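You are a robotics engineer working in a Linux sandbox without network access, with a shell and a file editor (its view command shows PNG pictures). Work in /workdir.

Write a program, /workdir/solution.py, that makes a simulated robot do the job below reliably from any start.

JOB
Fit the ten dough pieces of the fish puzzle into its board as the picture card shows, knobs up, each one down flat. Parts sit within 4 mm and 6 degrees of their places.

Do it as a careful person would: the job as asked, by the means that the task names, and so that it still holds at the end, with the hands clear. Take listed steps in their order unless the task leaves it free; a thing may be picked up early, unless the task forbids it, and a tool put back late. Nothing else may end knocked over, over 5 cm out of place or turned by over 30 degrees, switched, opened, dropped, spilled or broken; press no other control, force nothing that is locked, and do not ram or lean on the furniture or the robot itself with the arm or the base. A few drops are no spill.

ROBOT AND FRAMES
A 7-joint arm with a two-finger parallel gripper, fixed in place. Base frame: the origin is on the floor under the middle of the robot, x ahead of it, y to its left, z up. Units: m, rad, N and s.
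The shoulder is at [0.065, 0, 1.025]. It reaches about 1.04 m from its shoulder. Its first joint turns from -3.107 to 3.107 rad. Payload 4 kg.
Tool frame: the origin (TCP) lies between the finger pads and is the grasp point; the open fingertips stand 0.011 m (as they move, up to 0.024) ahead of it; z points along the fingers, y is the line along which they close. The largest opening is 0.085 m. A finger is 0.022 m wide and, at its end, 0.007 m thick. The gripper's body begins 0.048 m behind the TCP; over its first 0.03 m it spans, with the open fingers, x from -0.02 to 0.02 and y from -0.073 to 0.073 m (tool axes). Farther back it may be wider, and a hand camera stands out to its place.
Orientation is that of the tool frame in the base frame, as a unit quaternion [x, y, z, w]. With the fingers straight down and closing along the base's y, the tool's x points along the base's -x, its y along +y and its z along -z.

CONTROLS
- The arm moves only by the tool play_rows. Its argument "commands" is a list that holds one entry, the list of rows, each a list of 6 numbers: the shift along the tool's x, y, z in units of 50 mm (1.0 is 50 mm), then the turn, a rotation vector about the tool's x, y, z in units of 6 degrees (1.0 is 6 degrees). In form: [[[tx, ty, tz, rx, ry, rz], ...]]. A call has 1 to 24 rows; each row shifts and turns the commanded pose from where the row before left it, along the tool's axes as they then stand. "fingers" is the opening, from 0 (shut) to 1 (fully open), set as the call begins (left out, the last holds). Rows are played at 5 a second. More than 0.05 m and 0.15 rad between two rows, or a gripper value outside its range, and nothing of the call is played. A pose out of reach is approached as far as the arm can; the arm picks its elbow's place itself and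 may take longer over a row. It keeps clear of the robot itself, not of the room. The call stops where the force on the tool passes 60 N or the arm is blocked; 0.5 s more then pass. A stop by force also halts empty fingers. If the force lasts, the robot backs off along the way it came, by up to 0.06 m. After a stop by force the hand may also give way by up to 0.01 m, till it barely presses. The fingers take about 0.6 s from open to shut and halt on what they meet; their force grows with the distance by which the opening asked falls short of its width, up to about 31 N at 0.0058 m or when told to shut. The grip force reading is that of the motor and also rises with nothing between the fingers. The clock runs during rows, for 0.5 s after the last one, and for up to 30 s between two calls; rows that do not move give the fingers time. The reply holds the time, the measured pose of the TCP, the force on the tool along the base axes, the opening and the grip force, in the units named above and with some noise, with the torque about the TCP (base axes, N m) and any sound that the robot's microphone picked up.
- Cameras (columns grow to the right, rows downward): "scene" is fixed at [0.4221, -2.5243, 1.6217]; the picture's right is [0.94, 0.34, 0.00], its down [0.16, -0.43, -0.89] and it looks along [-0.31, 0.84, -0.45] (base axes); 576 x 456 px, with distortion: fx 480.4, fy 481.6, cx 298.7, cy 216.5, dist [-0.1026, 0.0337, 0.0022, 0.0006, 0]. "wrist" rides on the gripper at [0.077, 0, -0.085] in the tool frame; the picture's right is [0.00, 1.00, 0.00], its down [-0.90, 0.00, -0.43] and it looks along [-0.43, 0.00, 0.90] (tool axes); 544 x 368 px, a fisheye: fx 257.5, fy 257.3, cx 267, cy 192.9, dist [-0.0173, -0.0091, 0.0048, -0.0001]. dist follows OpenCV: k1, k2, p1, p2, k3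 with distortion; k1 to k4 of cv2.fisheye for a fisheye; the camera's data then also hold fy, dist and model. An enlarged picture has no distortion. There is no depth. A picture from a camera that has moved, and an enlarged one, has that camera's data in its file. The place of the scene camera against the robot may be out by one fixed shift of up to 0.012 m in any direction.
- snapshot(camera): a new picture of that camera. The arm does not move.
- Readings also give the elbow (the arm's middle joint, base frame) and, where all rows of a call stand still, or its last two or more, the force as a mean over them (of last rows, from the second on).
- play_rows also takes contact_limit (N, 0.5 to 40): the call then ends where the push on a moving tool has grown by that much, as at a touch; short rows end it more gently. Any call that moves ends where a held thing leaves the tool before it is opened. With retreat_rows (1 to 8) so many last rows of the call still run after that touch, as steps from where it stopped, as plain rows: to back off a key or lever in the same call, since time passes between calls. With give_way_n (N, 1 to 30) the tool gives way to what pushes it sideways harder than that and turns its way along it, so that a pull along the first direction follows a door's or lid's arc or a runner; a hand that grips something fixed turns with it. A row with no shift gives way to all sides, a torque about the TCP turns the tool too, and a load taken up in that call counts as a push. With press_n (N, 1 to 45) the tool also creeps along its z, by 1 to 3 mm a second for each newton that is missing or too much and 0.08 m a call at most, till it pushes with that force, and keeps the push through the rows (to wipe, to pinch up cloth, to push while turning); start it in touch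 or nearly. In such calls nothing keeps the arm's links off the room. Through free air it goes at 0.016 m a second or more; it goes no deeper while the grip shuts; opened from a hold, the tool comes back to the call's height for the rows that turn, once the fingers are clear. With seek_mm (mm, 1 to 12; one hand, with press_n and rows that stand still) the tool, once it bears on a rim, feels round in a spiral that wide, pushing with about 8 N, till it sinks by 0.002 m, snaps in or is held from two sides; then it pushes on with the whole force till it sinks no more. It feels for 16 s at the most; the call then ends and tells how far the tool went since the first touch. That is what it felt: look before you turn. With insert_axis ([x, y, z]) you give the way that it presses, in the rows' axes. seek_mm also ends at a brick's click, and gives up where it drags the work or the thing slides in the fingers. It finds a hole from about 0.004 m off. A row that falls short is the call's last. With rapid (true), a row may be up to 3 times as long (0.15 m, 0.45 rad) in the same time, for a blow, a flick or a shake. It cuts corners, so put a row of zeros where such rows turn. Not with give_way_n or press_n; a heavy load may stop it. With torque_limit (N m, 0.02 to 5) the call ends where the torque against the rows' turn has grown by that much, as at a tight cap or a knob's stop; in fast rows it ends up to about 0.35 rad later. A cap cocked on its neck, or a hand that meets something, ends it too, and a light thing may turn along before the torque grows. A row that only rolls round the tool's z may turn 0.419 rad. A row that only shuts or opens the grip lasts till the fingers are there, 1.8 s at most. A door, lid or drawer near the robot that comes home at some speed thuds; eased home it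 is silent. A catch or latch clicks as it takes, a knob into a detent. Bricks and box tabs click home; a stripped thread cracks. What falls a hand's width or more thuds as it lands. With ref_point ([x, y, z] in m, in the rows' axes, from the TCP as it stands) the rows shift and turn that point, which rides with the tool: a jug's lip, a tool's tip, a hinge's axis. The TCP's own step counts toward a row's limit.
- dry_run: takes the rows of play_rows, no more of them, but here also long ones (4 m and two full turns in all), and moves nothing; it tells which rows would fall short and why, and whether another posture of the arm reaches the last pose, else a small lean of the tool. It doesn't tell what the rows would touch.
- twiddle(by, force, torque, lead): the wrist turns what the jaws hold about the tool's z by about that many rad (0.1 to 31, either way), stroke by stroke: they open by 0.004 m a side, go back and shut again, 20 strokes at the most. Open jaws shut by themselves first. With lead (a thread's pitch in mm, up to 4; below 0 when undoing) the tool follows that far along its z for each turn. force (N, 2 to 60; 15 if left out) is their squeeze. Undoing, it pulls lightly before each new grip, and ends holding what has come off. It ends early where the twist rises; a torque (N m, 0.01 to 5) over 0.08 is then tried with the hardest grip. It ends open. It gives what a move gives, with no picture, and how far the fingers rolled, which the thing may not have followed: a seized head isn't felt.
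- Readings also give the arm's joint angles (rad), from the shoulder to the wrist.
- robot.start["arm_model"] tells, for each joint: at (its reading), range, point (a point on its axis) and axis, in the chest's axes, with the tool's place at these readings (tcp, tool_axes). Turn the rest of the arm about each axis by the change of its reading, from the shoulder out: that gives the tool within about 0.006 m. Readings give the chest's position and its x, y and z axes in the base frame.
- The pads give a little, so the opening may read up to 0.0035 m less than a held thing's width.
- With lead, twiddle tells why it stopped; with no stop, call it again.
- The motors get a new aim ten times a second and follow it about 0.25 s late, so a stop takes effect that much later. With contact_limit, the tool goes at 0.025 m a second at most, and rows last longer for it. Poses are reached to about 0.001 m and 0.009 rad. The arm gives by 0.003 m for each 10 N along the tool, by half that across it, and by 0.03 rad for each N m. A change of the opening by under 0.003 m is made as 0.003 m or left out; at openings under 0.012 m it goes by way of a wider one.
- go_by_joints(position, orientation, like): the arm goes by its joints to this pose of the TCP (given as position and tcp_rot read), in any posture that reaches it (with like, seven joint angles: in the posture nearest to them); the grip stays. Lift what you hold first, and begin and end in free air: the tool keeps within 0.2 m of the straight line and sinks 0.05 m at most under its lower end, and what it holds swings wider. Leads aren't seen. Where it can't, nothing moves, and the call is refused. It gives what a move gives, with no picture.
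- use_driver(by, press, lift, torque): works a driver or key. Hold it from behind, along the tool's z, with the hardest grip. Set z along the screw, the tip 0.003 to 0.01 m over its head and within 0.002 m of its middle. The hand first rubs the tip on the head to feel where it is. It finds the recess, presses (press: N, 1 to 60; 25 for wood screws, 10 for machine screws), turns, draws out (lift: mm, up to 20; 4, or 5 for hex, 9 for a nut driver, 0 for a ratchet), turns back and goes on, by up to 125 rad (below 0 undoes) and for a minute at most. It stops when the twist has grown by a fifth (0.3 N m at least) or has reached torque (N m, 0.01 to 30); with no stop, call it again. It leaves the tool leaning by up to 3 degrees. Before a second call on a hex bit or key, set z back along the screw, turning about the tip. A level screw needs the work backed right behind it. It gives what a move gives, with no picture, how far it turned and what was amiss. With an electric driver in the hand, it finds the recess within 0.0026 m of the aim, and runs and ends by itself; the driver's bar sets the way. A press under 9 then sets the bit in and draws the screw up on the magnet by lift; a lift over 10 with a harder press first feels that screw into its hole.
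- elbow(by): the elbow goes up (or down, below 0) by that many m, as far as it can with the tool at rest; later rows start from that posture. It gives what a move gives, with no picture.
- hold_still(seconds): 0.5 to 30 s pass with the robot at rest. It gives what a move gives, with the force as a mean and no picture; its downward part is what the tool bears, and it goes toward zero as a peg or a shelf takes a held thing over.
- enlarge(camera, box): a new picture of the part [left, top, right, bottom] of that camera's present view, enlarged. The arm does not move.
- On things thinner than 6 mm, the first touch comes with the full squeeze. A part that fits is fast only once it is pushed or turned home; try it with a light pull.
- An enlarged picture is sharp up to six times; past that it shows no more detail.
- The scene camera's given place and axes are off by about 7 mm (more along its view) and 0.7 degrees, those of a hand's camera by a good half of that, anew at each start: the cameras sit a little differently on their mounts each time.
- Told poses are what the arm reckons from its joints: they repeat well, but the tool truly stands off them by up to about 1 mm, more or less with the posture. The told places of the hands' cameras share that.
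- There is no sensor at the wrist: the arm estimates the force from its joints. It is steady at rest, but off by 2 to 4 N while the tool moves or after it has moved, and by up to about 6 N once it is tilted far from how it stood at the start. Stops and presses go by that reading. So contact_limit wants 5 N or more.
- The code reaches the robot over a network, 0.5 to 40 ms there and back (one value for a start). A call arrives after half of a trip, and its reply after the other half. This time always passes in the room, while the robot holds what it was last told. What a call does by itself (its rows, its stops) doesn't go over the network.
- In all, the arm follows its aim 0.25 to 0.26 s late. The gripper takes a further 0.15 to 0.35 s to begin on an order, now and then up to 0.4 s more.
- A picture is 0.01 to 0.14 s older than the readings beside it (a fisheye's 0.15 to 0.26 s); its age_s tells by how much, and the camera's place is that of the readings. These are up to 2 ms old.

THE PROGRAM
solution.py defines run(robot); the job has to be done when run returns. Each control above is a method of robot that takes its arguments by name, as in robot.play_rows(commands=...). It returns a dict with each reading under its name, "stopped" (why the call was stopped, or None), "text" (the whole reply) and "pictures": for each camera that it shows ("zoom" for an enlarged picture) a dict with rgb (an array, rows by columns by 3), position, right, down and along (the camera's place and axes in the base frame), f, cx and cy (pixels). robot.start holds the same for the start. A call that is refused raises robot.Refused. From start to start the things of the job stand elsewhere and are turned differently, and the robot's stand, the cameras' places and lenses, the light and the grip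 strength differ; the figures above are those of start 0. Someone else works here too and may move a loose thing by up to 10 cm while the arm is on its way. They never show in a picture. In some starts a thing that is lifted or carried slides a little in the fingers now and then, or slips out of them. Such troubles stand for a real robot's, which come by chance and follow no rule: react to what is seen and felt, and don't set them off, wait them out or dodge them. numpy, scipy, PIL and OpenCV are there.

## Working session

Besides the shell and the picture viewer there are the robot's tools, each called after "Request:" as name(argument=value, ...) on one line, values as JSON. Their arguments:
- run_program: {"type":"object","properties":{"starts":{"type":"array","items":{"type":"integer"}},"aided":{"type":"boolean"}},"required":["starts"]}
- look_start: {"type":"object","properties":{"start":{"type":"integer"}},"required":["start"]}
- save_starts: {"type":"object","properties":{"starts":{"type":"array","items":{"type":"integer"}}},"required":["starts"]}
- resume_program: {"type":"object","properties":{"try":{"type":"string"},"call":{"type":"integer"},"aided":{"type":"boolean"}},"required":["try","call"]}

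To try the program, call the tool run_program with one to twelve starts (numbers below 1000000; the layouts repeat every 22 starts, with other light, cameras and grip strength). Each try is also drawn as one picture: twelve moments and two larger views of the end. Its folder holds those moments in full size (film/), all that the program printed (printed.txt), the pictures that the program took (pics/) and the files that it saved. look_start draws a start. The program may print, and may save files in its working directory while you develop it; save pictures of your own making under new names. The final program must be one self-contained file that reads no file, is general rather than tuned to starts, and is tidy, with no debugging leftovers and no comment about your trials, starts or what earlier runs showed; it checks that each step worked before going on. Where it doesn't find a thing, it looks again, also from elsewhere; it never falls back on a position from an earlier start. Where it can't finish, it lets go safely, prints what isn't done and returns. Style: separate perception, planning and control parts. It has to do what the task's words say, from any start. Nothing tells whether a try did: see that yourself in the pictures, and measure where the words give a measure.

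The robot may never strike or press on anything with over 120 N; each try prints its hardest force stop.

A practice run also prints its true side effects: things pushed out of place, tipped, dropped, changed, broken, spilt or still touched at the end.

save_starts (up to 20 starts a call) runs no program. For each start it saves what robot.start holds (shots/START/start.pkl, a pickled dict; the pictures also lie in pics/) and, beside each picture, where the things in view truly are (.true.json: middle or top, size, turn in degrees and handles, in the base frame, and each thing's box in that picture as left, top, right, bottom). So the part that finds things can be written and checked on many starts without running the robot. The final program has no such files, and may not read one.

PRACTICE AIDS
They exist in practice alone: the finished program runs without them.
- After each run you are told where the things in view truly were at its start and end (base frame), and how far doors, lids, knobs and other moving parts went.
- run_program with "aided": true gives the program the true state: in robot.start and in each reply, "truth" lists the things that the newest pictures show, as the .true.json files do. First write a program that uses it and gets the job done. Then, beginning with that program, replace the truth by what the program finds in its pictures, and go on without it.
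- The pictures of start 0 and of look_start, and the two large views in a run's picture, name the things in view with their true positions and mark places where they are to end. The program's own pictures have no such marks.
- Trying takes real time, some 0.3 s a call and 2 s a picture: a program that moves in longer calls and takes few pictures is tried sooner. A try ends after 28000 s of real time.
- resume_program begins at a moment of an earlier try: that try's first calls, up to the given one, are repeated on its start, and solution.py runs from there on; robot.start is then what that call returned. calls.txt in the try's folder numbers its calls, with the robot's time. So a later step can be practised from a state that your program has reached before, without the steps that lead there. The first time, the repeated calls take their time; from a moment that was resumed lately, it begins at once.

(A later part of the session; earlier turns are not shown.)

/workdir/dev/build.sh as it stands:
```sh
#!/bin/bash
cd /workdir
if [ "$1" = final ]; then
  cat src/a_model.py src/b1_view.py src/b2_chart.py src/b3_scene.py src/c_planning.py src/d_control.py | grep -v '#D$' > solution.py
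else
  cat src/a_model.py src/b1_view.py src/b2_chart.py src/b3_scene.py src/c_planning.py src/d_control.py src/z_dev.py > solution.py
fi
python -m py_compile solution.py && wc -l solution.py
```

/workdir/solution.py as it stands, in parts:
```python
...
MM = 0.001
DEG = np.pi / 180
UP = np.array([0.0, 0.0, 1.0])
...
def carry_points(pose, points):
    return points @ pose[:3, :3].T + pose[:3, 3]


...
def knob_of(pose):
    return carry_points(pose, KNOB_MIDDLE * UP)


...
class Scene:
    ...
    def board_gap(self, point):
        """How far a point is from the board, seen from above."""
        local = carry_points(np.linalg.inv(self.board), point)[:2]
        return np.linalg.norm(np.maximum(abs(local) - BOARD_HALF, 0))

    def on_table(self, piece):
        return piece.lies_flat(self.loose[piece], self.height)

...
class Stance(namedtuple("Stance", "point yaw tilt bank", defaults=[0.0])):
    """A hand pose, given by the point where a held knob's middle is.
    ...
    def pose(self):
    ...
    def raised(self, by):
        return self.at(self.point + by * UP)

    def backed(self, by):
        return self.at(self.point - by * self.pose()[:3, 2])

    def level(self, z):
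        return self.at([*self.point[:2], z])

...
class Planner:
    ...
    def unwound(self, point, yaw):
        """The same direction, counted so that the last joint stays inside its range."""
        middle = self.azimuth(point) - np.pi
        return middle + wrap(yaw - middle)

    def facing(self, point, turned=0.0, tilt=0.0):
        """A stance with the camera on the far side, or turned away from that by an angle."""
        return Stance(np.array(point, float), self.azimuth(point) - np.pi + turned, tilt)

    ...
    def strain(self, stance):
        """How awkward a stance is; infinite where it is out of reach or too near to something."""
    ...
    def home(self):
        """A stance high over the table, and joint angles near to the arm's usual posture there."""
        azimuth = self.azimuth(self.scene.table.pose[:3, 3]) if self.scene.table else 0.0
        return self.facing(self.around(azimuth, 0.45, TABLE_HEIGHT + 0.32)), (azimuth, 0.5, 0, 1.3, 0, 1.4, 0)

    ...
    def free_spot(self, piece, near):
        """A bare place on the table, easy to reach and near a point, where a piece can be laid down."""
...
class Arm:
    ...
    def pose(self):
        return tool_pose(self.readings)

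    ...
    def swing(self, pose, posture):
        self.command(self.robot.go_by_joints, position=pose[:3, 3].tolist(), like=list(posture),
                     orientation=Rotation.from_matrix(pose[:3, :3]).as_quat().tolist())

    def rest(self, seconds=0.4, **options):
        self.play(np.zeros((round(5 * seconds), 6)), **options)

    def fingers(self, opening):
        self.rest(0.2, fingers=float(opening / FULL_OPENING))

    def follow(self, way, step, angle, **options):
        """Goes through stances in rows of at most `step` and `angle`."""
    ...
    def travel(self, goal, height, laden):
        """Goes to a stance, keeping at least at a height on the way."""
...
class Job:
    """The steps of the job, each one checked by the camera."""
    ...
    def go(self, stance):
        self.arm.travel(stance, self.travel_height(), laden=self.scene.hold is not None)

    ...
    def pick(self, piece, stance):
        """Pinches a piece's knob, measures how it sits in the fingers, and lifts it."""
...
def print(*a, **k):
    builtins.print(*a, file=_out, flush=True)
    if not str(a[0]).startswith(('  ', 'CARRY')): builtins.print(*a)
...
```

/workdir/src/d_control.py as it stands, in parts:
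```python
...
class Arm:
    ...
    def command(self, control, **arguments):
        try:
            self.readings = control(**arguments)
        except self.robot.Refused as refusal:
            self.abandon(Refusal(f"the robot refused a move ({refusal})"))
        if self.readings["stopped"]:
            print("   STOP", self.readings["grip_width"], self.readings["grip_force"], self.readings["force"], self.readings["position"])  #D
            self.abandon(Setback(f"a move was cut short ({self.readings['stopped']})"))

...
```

```bash
cd /workdir && for r in runs/046*; do echo $r; grep -E "^(CARRY|The|While|Setback)|tumbled|edge|accept" $r/out.txt | awk '/CARRY/{c=1} c' | cut -c1-130 | sed 's/a move was cut short//; s/; the commanded.*//' | head -70; done
```

```text
runs/046_start14
CARRY yellow head 0.0 16 False t 53.2
The yellow head: FORCED TIP.
   accept [('yellow head', 140, 0.98, 0.98), ('yellow head', 140, 0.98, 0.98), ('yellow head', 140, 0.98, 0.98)]
CARRY purple upper tail 0.4 16 False t 102.1
CARRY red belly fin 0.5 8 False t 139.3
The red belly fin: FORCED TIP.
   accept [('red belly fin', 49, 0.93, 1.0), ('red belly fin', 49, 0.93, 1.0), ('red belly fin', 49, 0.93, 1.0)]
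CARRY red belly fin 5.7 16 True t 198.4
CARRY red belly fin 0.3 16 False t 241.6
CARRY orange upper middle 0.7 16 False t 285.5
CARRY red upper front 1.1 16 False t 324.4
The red upper front: FORCED TIP.
   accept [('red upper front', 6, 0.87, 0.87), ('red upper front', 6, 0.87, 0.87), ('red upper front', 6, 0.86, 0.86)]
CARRY red upper front 0.4 16 False t 374.5
CARRY green rear 1.2 0 False t 412.7
The green rear: FORCED TIP.
   accept [('green rear', -134, 0.97, 1.0), ('green rear', -134, 0.97, 1.0), ('green rear', -134, 0.97, 1.0)]
CARRY green rear 5.6 16 True t 456.5
CARRY green rear 0.4 16 False t 495.9
CARRY yellow head 1.3 16 False t 536.9
The yellow head: it has slid in the fingers.
CARRY blue top fin 1.3 16 False t 613.2
CARRY orange lower tail 1.4 8 False t 671.4
The orange lower tail: FORCED TIP.
   accept [('orange lower tail', 94, 0.98, 0.98), ('orange lower tail', 94, 0.98, 0.98), ('orange lower tail', 94, 0.98, 0.98)]
CARRY orange lower tail 1.1 8 False t 707.1
CARRY blue lower front 1.5 16 False t 754.4
The blue lower front: the robot refused a move (row 24 steps farther than a row can; nothing moved).
   accept [('blue lower front', -47, 0.95, 0.95), ('blue lower front', -47, 0.95, 0.95), ('blue lower front', -47, 0.95, 0.95)]
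CARRY blue lower front 0.3 16 False t 821.9
CARRY yellow head 1.6 16 False t 854.9
CARRY pink lower middle 2.2 8 False t 893.1
The pink lower middle: FORCED TIP.
   accept [('pink lower middle', -126, 0.93, 0.93), ('pink lower middle', -126, 0.93, 0.93), ('pink lower middle', -126, 0.93, 0.9
CARRY pink lower middle 0.6 8 False t 936.7
runs/046_start20
CARRY red upper front 0.1 16 False t 53.5
The red upper front: FORCED TIP.
   accept [('red upper front', -133, 0.87, 0.87), ('red upper front', -133, 0.87, 0.87), ('red upper front', -133, 0.87, 0.87)]
CARRY purple upper tail 0.4 16 False t 93.4
CARRY blue lower front 0.4 16 False t 147.8
The blue lower front: FORCED TIP.
   accept [('blue lower front', -108, 0.9, 0.97), ('blue lower front', -108, 0.9, 0.97), ('blue lower front', -108, 0.9, 0.97)]
CARRY blue lower front 5.2 16 True t 192.4
CARRY blue lower front 0.5 8 False t 232.5
CARRY red upper front 0.6 16 False t 269.7
CARRY red belly fin 0.9 8 False t 308.3
The red belly fin: FORCED TIP.
   accept [('red belly fin', 68, 0.99, 0.99), ('red belly fin', 68, 0.99, 0.99), ('red belly fin', 68, 0.99, 0.99)]
CARRY red belly fin 0.8 16 False t 348.8
CARRY pink lower middle 1.0 16 False t 399.3
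The pink lower middle: FORCED TIP.
   accept [('pink lower middle', 158, 0.91, 0.91), ('pink lower middle', 158, 0.91, 0.91), ('pink lower middle', 158, 0.91, 0.91)]
CARRY pink lower middle 5.5 16 True t 452.0
CARRY pink lower middle 0.2 16 False t 491.4
CARRY blue top fin 1.0 8 False t 532.1
CARRY green rear 1.0 16 False t 585.3
The green rear: it is not where it was.
   accept [('green rear', 147, 1.0, 1.0)]
CARRY green rear 1.1 16 False t 598.3
The green rear: FORCED TIP.
   accept [('green rear', -59, 1.0, 1.0), ('green rear', -59, 1.0, 1.0), ('green rear', -59, 1.0, 1.0)]
CARRY yellow head 1.5 32 False t 639.5
CARRY green rear 1.8 16 False t 685.9
The green rear:  (stopped in row 11: the arm was blocked (forearm on something outside)
While recovering,  (stopped in row 4: the arm was blocked (forearm on something outside)
While recovering,  (stopped in row 6: the arm was blocked (forearm on something outside)
Setback:  (stopped in row 5: the arm was blocked (forearm on something outside)
   accept [('green rear', 168, 1.0, 1.0), ('green rear', 168, 1.0, 1.0), ('green rear', 168, 1.0, 1.0)]
CARRY green rear 5.9 16 True t 751.3
CARRY orange lower tail 2.1 8 False t 791.1
CARRY orange upper middle 2.2 0 False t 838.6
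CARRY green rear 2.5 8 False t 880.5
The green rear: FORCED TIP.
   accept [('green rear', -34, 1.0, 1.0), ('green rear', -34, 1.0, 1.0), ('green rear', -34, 1.0, 1.0)]
CARRY green rear 2.5 24 False t 916.3
```

```bash
cd /workdir && grep -n -B8 "row 24 steps" runs/046_start14/out.txt | cut -c1-170; grep -n -i "refus" runs/046_start14/calls.txt | cut -c1-300 | head -3; grep -n -B5 "row 11: the arm was blocked" runs/046_start20/out.txt | cut -c1-170
```

```text
502-  pic 112 pick call 633 t 762.9
503-   loose [-0.12 -0.46 -0.   -0.    0.   -0.23  0.  ] 0.96 105+0
504-   settle [0.03 0.26 0.  ]
505-   pinch 10.2 0.0128 6.1
506-   steady 0.012 3.8
507-  pic 113 pick call 638 t 769.5
508-   pinched [ 0.   -0.78 -0.03 -0.01  0.02 -0.89  1.79] 0.92 80+0
509-   ROUTE cost 73.5 2
510:The blue lower front: the robot refused a move (row 24 steps farther than a row can; nothing moved).
440-   pinch 10.62 0.0123 6.7
441-   steady 0.0115 4.5
442-  pic 99 pick call 594 t 698.2
443-   pinched [ 0.17  0.39  0.04  0.01 -0.03  0.13  1.42] 0.99 114+0
444-   STOP 0.0115 4.0 [-0.4, 2.5, 0.4] [0.5051, 0.4129, 0.8935]
445:The green rear: a move was cut short (stopped in row 11: the arm was blocked (forearm on something outside); the commanded pose is now the measured one).
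```

```bash
cd /workdir && sed -n '638,644p' runs/046_start14/calls.txt | cut -c1-260; sed -n '510,516p' runs/046_start14/out.txt | cut -c1-150; sed -n '594,601p' runs/046_start20/calls.txt | cut -c1-200; sed -n '445,456p' runs/046_start20/out.txt | cut -c1-150
```

```text
638 769.5 s enlarge
639 771.1 s play_rows
640 772.4 s play_rows
641 778.2 s play_rows
642 783.5 s play_rows
643 784.5 s play_rows
644 785.2 s play_rows
The blue lower front: the robot refused a move (row 24 steps farther than a row can; nothing moved).
   ROUTE cost 31.5 1
   travel 2 [ 0.6 -0.2 -0.1  0.2  0.   0. ] sag 0.017 [1.412, 1.14, 0.424, 1.861, -1.983, -0.827, 1.077]
   UNFOLD [1.433, 1.021, 0.347, 1.873, -2.03, -0.958, 1.147]
   travel 1 [-0.   0.2 -0.7  0.   0.2  0.1] sag -0.000 [0.801, 0.422, 0.244, 1.826, 0.061, 0.754, -0.801]
  pic 114 spot call 657 t 821.9
  pic 115 spot call 658 t 821.9
594 698.2 s enlarge
595 699.7 s play_rows
596 701.0 s play_rows
597 706.6 s play_rows
598 710.1 s play_rows
599 711.0 s play_rows
600 713.0 s play_rows
601 714.0 s play_rows
The green rear: a move was cut short (stopped in row 11: the arm was blocked (forearm on something outside); the commanded pose is now the measured on
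   STOP 0.0115 4.1 [-0.6, 1.6, 0.0] [0.4792, 0.4048, 0.8918]
While recovering, a move was cut short (stopped in row 4: the arm was blocked (forearm on something outside); the commanded pose is now the measured o
   STOP 0.0115 3.9 [-0.2, 2.0, 0.4] [0.4029, 0.4079, 0.8759]
While recovering, a move was cut short (stopped in row 6: the arm was blocked (forearm on something outside); the commanded pose is now the measured o
   STOP 0.0115 4.1 [-0.8, 1.8, 0.5] [0.4043, 0.4111, 0.7912]
   travel 1 [-0.1  0.2 -0.4  0.  -0.4  0.2] sag 0.036 [1.655, 0.66, 0.944, 1.67, -0.438, 0.942, -0.67]
  pic 100 spot call 612 t 731.1
   travel 1 [ 0.1 -0.5 -0.4 -0.5 -0.2 -0.3] sag 0.008 [1.339, 0.658, 0.419, 1.709, -0.093, 0.723, -1.004]
  pic 101 examine call 616 t 733.8
   board [-0.14 -0.29  0.46 -0.01  0.02 -0.01] 0.89 109
   STOP 0.0234 0.1 [-1.4, 1.0, 1.1] [0.3167, 0.4197, 0.8265]
```

```bash
cd /workdir && cat > dev/tip.py <<'EOF'

_seat = Job.seat; _rng = None; _drops = []
def seat(self, stance):
    global _rng
    if _rng is None: _rng = np.random.default_rng(int(abs(self.scene.board[0, 3]) * 1e5))
    n = len(self.scene.seated)
    if n in (0, 1, 3, 4, 6, 7, 9) and n not in _drops:
        _drops.append(n); pl = self.planner; A = self.arm; t0 = A.stance.tilt; home, like = pl.home()
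        self.go(home._replace(tilt=t0))
        for _ in range(25):
            p = carry_points(self.scene.board, np.r_[_rng.uniform(-1, 1, 2) * ((0.10, 0.06) if n % 3 else (0.3, 0.06)), 0])
            if n % 3 == 0 and (self.scene.board_gap(p) < 0.05 or any(np.linalg.norm(q[:3, 3] - p) < 0.07 for q in self.scene.loose.values())): continue
            s = pl.facing(p, _rng.uniform(-0.4, 0.4), min(t0 + _rng.uniform(85, 110) * DEG, 118 * DEG)).level(self.scene.height + _rng.uniform(0.2, 0.26))
            try: A.swing(s.pose(), A.readings['joint angles'])
            except Refusal: continue
            A.fingers(60 * MM); A.rest(1); piece = self.scene.hold.piece; self.scene.hold = None
            A.swing(home.pose(), like); A.stance = home; self.last_seen[piece] = p
            print("The FORCED TIP", piece.name)
            return
    _seat(self, stance)
Job.seat = seat
EOF
dev/build.sh; cat dev/tip.py >> solution.py
cat > dev/tips.sh <<'EOF'
for r in runs/$1; do echo $r; grep -E "^(CARRY|The|While|Setback)|tumbled|edge|accept" $r/out.txt | awk '/CARRY/{c=1} c' | sed -E "s/a move was cut short//; s/; the commanded.*//; s/(accept \[\([^)]*\)).*/\1/; s/ t [0-9.]+$//" | cut -c1-130 | awk '{if($1=="The"&&$2=="FORCED") printf "\n"; printf "%s |", $0}' | sed 's/  */ /g' | cut -c1-${2:-700}; echo; done
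EOF
chmod +x dev/tips.sh
```

```text
1966 solution.py
```

Request:
run_program(starts=[14,20], aided=true)

```text
start 14: the program ran to its end; ended at 688 s after 693 calls; force stops 0; side effects: none; picture: runs/047_start14/film.png
truly, at the start (base frame, m): puzzle board middle [0.426, 0.437, 0.738], turned -44.0 degrees; puzzle piece middle [0.613, 0.317, 0.747], turned -58.0 degrees; puzzle piece middle [0.186, 0.349, 0.747], turned -162.0 degrees; puzzle piece middle [0.419, 0.145, 0.747], turned -110.0 degrees; puzzle piece middle [0.317, 0.67, 0.747], turned -71.0 degrees; puzzle piece middle [0.314, 0.27, 0.747], turned 62.0 degrees; puzzle piece middle [0.143, 0.492, 0.747], turned -107.0 degrees; puzzle piece middle [0.645, 0.196, 0.747], turned -91.0 degrees; puzzle piece middle [0.06, 0.436, 0.747], turned 87.0 degrees; puzzle piece middle [0.543, 0.133, 0.747], turned 125.0 degrees; puzzle piece middle [0.158, 0.649, 0.747], turned 32.0 degrees; picture card middle [0.647, 0.556, 0.858], turned -43.0 degrees
truly, at the end (base frame, m): puzzle board middle [0.426, 0.437, 0.738], turned -44.0 degrees; puzzle piece middle [0.36, 0.503, 0.755], turned -45.0 degrees; puzzle piece middle [0.417, 0.488, 0.755], turned -44.0 degrees; puzzle piece middle [0.379, 0.448, 0.755], turned -44.0 degrees; puzzle piece middle [0.452, 0.453, 0.755], turned -44.0 degrees; puzzle piece middle [0.414, 0.414, 0.755], turned -45.0 degrees; puzzle piece middle [0.463, 0.403, 0.755], turned -44.0 degrees; puzzle piece middle [0.516, 0.386, 0.755], turned -44.0 degrees; puzzle piece middle [0.475, 0.35, 0.755], turned -45.0 degrees; puzzle piece middle [0.487, 0.479, 0.755], turned -44.0 degrees; puzzle piece middle [0.385, 0.382, 0.755], turned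 -44.0 degrees; picture card middle [0.647, 0.556, 0.858], turned -43.0 degrees
The FORCED TIP orange lower tail
The blue lower front: it is not where it was.
All ten pieces are down flat in their places.
calls 609 pics 111 real 308 attempts [1, 1, 2, 1, 1, 1, 1, 3, 1, 1]
worst offset [1.76 0.82]

start 20: the program ran to its end; ended at 546 s after 587 calls; force stops 0; side effects: none; picture: runs/047_start20/film.png
truly, at the start (base frame, m): puzzle board middle [0.555, 0.39, 0.738], turned -46.0 degrees; puzzle piece middle [0.875, 0.312, 0.747], turned -165.0 degrees; puzzle piece middle [0.45, 0.58, 0.747], turned -9.0 degrees; puzzle piece middle [0.772, 0.11, 0.747], turned -38.0 degrees; puzzle piece middle [0.31, 0.613, 0.747], turned 166.0 degrees; puzzle piece middle [0.399, 0.306, 0.747], turned -47.0 degrees; puzzle piece middle [0.297, 0.456, 0.747], turned 142.0 degrees; puzzle piece middle [0.714, 0.224, 0.747], turned 61.0 degrees; puzzle piece middle [0.502, 0.184, 0.747], turned 152.0 degrees; puzzle piece middle [0.653, 0.069, 0.747], turned 76.0 degrees; puzzle piece middle [0.237, 0.51, 0.747], turned -97.0 degrees
truly, at the end (base frame, m): puzzle board middle [0.555, 0.39, 0.738], turned -46.0 degrees; puzzle piece middle [0.491, 0.459, 0.755], turned -47.0 degrees; puzzle piece middle [0.548, 0.442, 0.755], turned -46.0 degrees; puzzle piece middle [0.507, 0.405, 0.755], turned -46.0 degrees; puzzle piece middle [0.58, 0.404, 0.755], turned -47.0 degrees; puzzle piece middle [0.541, 0.369, 0.755], turned -46.0 degrees; puzzle piece middle [0.589, 0.355, 0.755], turned -48.0 degrees; puzzle piece middle [0.643, 0.337, 0.755], turned -47.0 degrees; puzzle piece middle [0.601, 0.302, 0.755], turned -46.0 degrees; puzzle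 piece middle [0.617, 0.431, 0.755], turned -46.0 degrees; puzzle piece middle [0.511, 0.338, 0.755], turned -47.0 degrees; picture card middle [0.75, 0.575, 0.858], turned -39.0 degrees
The FORCED TIP orange upper middle
All ten pieces are down flat in their places.
calls 495 pics 100 real 252 attempts [1, 1, 1, 2, 1, 1, 1, 1, 1, 1]
worst offset [1.44 1.48]
```

```bash
cd /workdir && dev/tips.sh '047*'
```

```text
runs/047_start14
CARRY yellow head 0.0 16 False |CARRY purple upper tail 0.4 16 False |CARRY red belly fin 0.5 8 False |CARRY orange upper middle 0.7 16 False |CARRY red upper front 1.1 16 False |CARRY green rear 1.2 0 False |CARRY blue top fin 1.4 16 False |CARRY orange lower tail 1.4 8 False |
The FORCED TIP orange lower tail | accept [('orange lower tail', -32, 0.86, 0.95) |CARRY orange lower tail 5.6 16 True |CARRY orange lower tail 0.9 16 False |CARRY blue lower front 1.6 16 False |The blue lower front: it is not where it was. | accept [('blue lower front', -113, 0.97, 0.97) |CARRY blue lower front 0.7 16 False |CARRY pink lower middle 2.2 8 False |

runs/047_start20
CARRY red upper front 0.1 16 False |CARRY blue lower front 0.4 16 False |CARRY purple upper tail 0.4 16 False |CARRY red belly fin 0.9 8 False |CARRY pink lower middle 1.0 16 False |CARRY blue top fin 1.0 8 False |CARRY green rear 1.0 16 False |CARRY yellow head 1.6 32 False |CARRY orange lower tail 2.1 8 False |CARRY orange upper middle 2.2 0 False |
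The FORCED TIP orange upper middle | accept [('orange upper middle', -158, 0.87, 0.87) |CARRY orange upper middle 1.7 24 False |
```

```bash
cd /workdir && cat > dev/tip.py <<'EOF'

_move = Job.move; _rng = None; _drops = []
def move(self, piece, carry):
    global _rng
    if _rng is None: _rng = np.random.default_rng(int(abs(self.scene.board[0, 3]) * 1e5))
    n = len(self.scene.seated); pl = self.planner; A = self.arm; S = self.scene
    if n in (0, 1, 3, 4, 6, 7, 8, 9) and n not in _drops and S.on_table(piece):
        _drops.append(n); k = knob_of(S.loose[piece])
        s0 = min((Stance(k, pl.unwound(k, y), -25 * DEG) for y in pl.YAWS), key=lambda s: pl.strain(s) + _rng.uniform(0, 2))
        ends = []
        for _ in range(60):
            p = carry_points(S.board, np.r_[_rng.uniform(-1, 1, 2) * (0.11, 0.07), 0]) if n % 3 else pl.free_spot(piece, k)
            ends.append(Stance(p, pl.unwound(p, _rng.uniform(-3.1, 3.1)), _rng.uniform(66, 76) * DEG).level(S.height + piece.radius + (0.035 if n % 3 else 0.012)))
        s1 = min(ends, key=pl.strain)
        if pl.strain(s0) < 8 and pl.strain(s1) < 8 and self.pick(piece, s0):
            A.travel(s1, S.height + 0.16, True)
            A.fingers(30 * MM); A.rest(1); S.hold = None; self.last_seen[piece] = s1.point - UP * (s1.point[2] - S.height)
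            A.follow([s1.backed(0.03), s1.backed(0.03).raised(0.08)], 0.01, 0.1)
            print("The FORCED TIP", piece.name)
            return
        if piece not in S.loose: return
    _move(self, piece, carry)
Job.move = move
EOF
dev/build.sh; cat dev/tip.py >> solution.py
```

```text
1966 solution.py
```

Request:
run_program(starts=[14,20], aided=true)

```text
start 14: the program ran to its end; ended at 1174 s after 972 calls; force stops 0; side effects: none; picture: runs/048_start14/film.png
truly, at the start (base frame, m): puzzle board middle [0.426, 0.437, 0.738], turned -44.0 degrees; puzzle piece middle [0.613, 0.317, 0.747], turned -58.0 degrees; puzzle piece middle [0.186, 0.349, 0.747], turned -162.0 degrees; puzzle piece middle [0.419, 0.145, 0.747], turned -110.0 degrees; puzzle piece middle [0.317, 0.67, 0.747], turned -71.0 degrees; puzzle piece middle [0.314, 0.27, 0.747], turned 62.0 degrees; puzzle piece middle [0.143, 0.492, 0.747], turned -107.0 degrees; puzzle piece middle [0.645, 0.196, 0.747], turned -91.0 degrees; puzzle piece middle [0.06, 0.436, 0.747], turned 87.0 degrees; puzzle piece middle [0.543, 0.133, 0.747], turned 125.0 degrees; puzzle piece middle [0.158, 0.649, 0.747], turned 32.0 degrees; picture card middle [0.647, 0.556, 0.858], turned -43.0 degrees
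truly, at the end (base frame, m): puzzle board middle [0.426, 0.437, 0.738], turned -44.0 degrees; puzzle piece middle [0.36, 0.504, 0.755], turned -44.0 degrees; puzzle piece middle [0.417, 0.487, 0.755], turned -45.0 degrees; puzzle piece middle [0.378, 0.449, 0.755], turned -45.0 degrees; puzzle piece middle [0.452, 0.452, 0.755], turned -45.0 degrees; puzzle piece middle [0.414, 0.414, 0.755], turned -46.0 degrees; puzzle piece middle [0.464, 0.403, 0.755], turned -44.0 degrees; puzzle piece middle [0.516, 0.386, 0.755], turned -44.0 degrees; puzzle piece middle [0.476, 0.349, 0.755], turned -45.0 degrees; puzzle piece middle [0.486, 0.48, 0.755], turned -44.0 degrees; puzzle piece middle [0.035, 0.535, 0.745], turned 82.0 degrees; picture card middle [0.647, 0.556, 0.858], turned -43.0 degrees
The FORCED TIP yellow head
The FORCED TIP red belly fin
The red belly fin: a move was cut short (stopped in row 6: the held thing left the tool; the commanded pose is now the measured one).
The red belly fin: a move was cut short (stopped in row 1: the held thing left the tool; the commanded pose is now the measured one).
The red belly fin: it is not where it was.
The red belly fin: it is not where it was.
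The red belly fin: it is not where it was.
The red belly fin: it is not where it was.
The red belly fin: it is not where it was.
The red belly fin: it is not where it was.
The red belly fin: it is not where it was.
The red belly fin: it is not where it was.
The FORCED TIP red upper front
The FORCED TIP green rear
The FORCED TIP orange lower tail
The FORCED TIP blue lower front
The FORCED TIP pink lower middle
Not in place: red belly fin.
calls 972 pics 195 real 550 attempts [2, 2, 3, 1, 2, 2, 1, 3, 1, 12]
worst offset [2.07 1.82]

start 20: the program ran to its end; ended at 857 s after 726 calls; force stops 0; side effects: none; picture: runs/048_start20/film.png
truly, at the start (base frame, m): puzzle board middle [0.555, 0.39, 0.738], turned -46.0 degrees; puzzle piece middle [0.875, 0.312, 0.747], turned -165.0 degrees; puzzle piece middle [0.45, 0.58, 0.747], turned -9.0 degrees; puzzle piece middle [0.772, 0.11, 0.747], turned -38.0 degrees; puzzle piece middle [0.31, 0.613, 0.747], turned 166.0 degrees; puzzle piece middle [0.399, 0.306, 0.747], turned -47.0 degrees; puzzle piece middle [0.297, 0.456, 0.747], turned 142.0 degrees; puzzle piece middle [0.714, 0.224, 0.747], turned 61.0 degrees; puzzle piece middle [0.502, 0.184, 0.747], turned 152.0 degrees; puzzle piece middle [0.653, 0.069, 0.747], turned 76.0 degrees; puzzle piece middle [0.237, 0.51, 0.747], turned -97.0 degrees
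truly, at the end (base frame, m): puzzle board middle [0.555, 0.39, 0.738], turned -46.0 degrees; puzzle piece middle [0.491, 0.459, 0.755], turned -47.0 degrees; puzzle piece middle [0.547, 0.442, 0.755], turned -46.0 degrees; puzzle piece middle [0.507, 0.404, 0.755], turned -45.0 degrees; puzzle piece middle [0.216, 0.504, 0.744], turned -133.0 degrees; puzzle piece middle [0.542, 0.368, 0.755], turned -45.0 degrees; puzzle piece middle [0.591, 0.355, 0.755], turned -46.0 degrees; puzzle piece middle [0.642, 0.337, 0.755], turned -47.0 degrees; puzzle piece middle [0.601, 0.301, 0.755], turned -47.0 degrees; puzzle piece middle [0.617, 0.43, 0.755], turned -47.0 degrees; puzzle piece middle [0.51, 0.337, 0.755], turned -46.0 degrees; picture card middle [0.75, 0.575, 0.858], turned -39.0 degrees
The FORCED TIP red upper front
The FORCED TIP purple upper tail
The FORCED TIP red belly fin
The FORCED TIP pink lower middle
The FORCED TIP green rear
The FORCED TIP orange lower tail
The FORCED TIP orange upper middle
Not in place: orange upper middle.
calls 726 pics 159 real 415 attempts [1, 2, 1, 1, 2, 2, 3, 3, 1, 2]
worst offset [1.43 0.85]
```

```bash
cd /workdir && dev/tips.sh '048*'
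```

```text
runs/048_start14
CARRY yellow head 0.0 16 False |
The FORCED TIP yellow head | accept [('yellow head', 127, 0.98, 0.98) |CARRY purple upper tail 0.4 16 False |CARRY red belly fin 0.5 8 False |
The FORCED TIP red belly fin | accept [('red belly fin', -28, 0.71, 0.83) |CARRY red belly fin 0.5 8 True | edge [-80. 8. -36.] 0.0108 7.6 |The red belly fin: (stopped in row 6: the held thing left the tool | accept [('red belly fin', -26, 0.67, 0.79) | tumbled red belly fin -0.62 [0.409 0.404 0.76 ] [ 0.79 0.18 -0.59] 126 |CARRY red belly fin 0.8 -10 True |The red belly fin: (stopped in row 1: the held thing left the tool | accept [('red belly fin', -25, 0.62, 0.74) | tumbled red belly fin -0.68 [0.413 0.404 0.758] [ 0.74 0.24 -0.62] 129 |CARRY red belly fin 2.0 16 True | edge [-72. 16. -38.] 0.0076 7.0 | edge steady 0.0076 7.4 | accept [('red belly fin', 79, 0.98, 0.98) |CARRY orange upper
The FORCED TIP red upper front | accept [('red upper front', 36, 0.85, 0.85) |CARRY red upper front 0.5 16 False |CARRY green rear 1.2 0 False |
The FORCED TIP green rear | accept [('green rear', -143, 1.0, 1.0) |CARRY green rear 0.3 16 False |CARRY blue top fin 1.3 16 False |CARRY orange lower tail 1.4 8 False |
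The FORCED TIP orange lower tail | accept [('orange lower tail', -36, 0.3, 0.3) | accept [('orange lower tail', 136, 0.38, 0.38) | accept [('orange lower tail', 135, 0.5, 0.56) | tumbled orange lower tail -0.69 [0.072 0.535 0.743] [ 1. 0.05 -0. ] 90 |CARRY orange lower tail 0.0 0 True | edge [-87. 0. -0.] 0.0108 4.4 | edge steady 0.0108 4.6 | accept [('orange lower tail', 155, 0.98, 0.98) |CARRY orange lower tail 1.1 16 False |CARRY blue lower front 1.5 16 False |
The FORCED TIP blue lower front | accept [('blue lower front', 10, 0.78, 0.78) |CARRY blue lower front 5.3 16 True |CARRY blue lower front 0.3 16 False |CARRY pink lower middle 2.2 8 False |
The FORCED TIP pink lower middle | accept [('pink lower middle', 150, 0.89, 0.94) |CARRY pink lower middle 1.7 16 False |

runs/048_start20
CARRY red upper front 0.1 16 False |
The FORCED TIP red upper front | accept [('red upper front', 72, 0.85, 0.85) |CARRY blue lower front 0.4 16 False |CARRY purple upper tail 0.4 16 False |
The FORCED TIP purple upper tail | accept [('purple upper tail', 180, 0.32, 0.38) | accept [('purple upper tail', -39, 0.37, 0.46) | accept [('purple upper tail', -2, 0.33, 0.44) | tumbled purple upper tail -0.53 [0.709 0.435 0.746] [-0.59 0.81 -0.02] 91 |CARRY purple upper tail 1.3 16 True | edge [-144. 16. 1.] 0.0109 5.8 | edge steady 0.0109 5.2 | accept [('purple upper tail', 3, 0.98, 0.98) |CARRY purple upper tail 0.1 16 False |CARRY red upper front 0.5 16 False |CARRY red belly fin 0.9 8 False |
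The FORCED TIP red belly fin | accept [('red belly fin', -135, 0.99, 0.99) |CARRY red belly fin 0.6 8 False |CARRY pink lower middle 1.0 16 False |
The FORCED TIP pink lower middle | accept [('pink lower middle', 65, 0.9, 0.9) |CARRY pink lower middle 0.4 16 False |CARRY blue top fin 1.0 8 False |CARRY green rear 1.0 16 False |
The FORCED TIP green rear | accept [('green rear', -50, 1.0, 1.0) |CARRY green rear 0.4 16 False |CARRY yellow head 1.6 32 False |CARRY orange lower tail 2.1 8 False |
The FORCED TIP orange lower tail | accept [('orange lower tail', -94, 0.83, 0.93) |CARRY orange lower tail 6.7 24 True |CARRY orange lower tail 0.9 16 False |CARRY orange upper middle 2.2 0 False |
The FORCED TIP orange upper middle | accept [('orange upper middle', 154, 0.58, 0.58) | accept [('orange upper middle', -111, 0.54, 0.54) | accept [('orange upper middle', 153, 0.57, 0.61) | tumbled orange upper middle -0.64 [0.225 0.5 0.757] [-0.57 0.37 -0.73] 137 |
```

```bash
cd /workdir; wc -l src/*.py; ls dev; ls runs | tail -12
```

```text
  261 src/a_model.py
  298 src/b1_view.py
  156 src/b2_chart.py
  299 src/b3_scene.py
  388 src/c_planning.py
  530 src/d_control.py
   34 src/z_dev.py
 1966 total
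armlib.py
ba_board.py
ba_piece.py
base.py
board.pkl
brief.sh
build.sh
cal0.pkl
card.py
centres.npy
col.py
col2.py
drop.py
e10.py
e11.py
e12.py
e13.py
e14.py
e15.py
e16.py
e17.py
e18.py
e19.py
e2.py
e20.py
e21.py
e22.py
e23.py
e24.py
e25.py
e3.py
e4.py
e5.py
e6.py
e7.py
e8.py
e9.py
edit.py
ev.py
ev2.sh
film.py
fin.py
find.sh
grips.sh
layout.py
layouts.pkl
lib.py
mklay.py
mont.py
over.py
pairs0.pkl
pairs1.pkl
pieces.pkl
room.py
routes0.pkl
routes1.pkl
show.py
src_ctx5
src_ctx6
t1.py
t10.py
t11.py
t12.py
t13.py
t14.py
t15.py
t16.py
t2.py
t3.py
t4.py
t5.py
t6.py
t7.py
t8.py
t9.py
tip.py
tips.sh
v1.py
v2.py
vis.py
x_head.py
xb.sh
045_start13
045_start17
045_start18
045_start19
045_start20
045_start21
046_start14
046_start20
047_start14
047_start20
048_start14
048_start20
```

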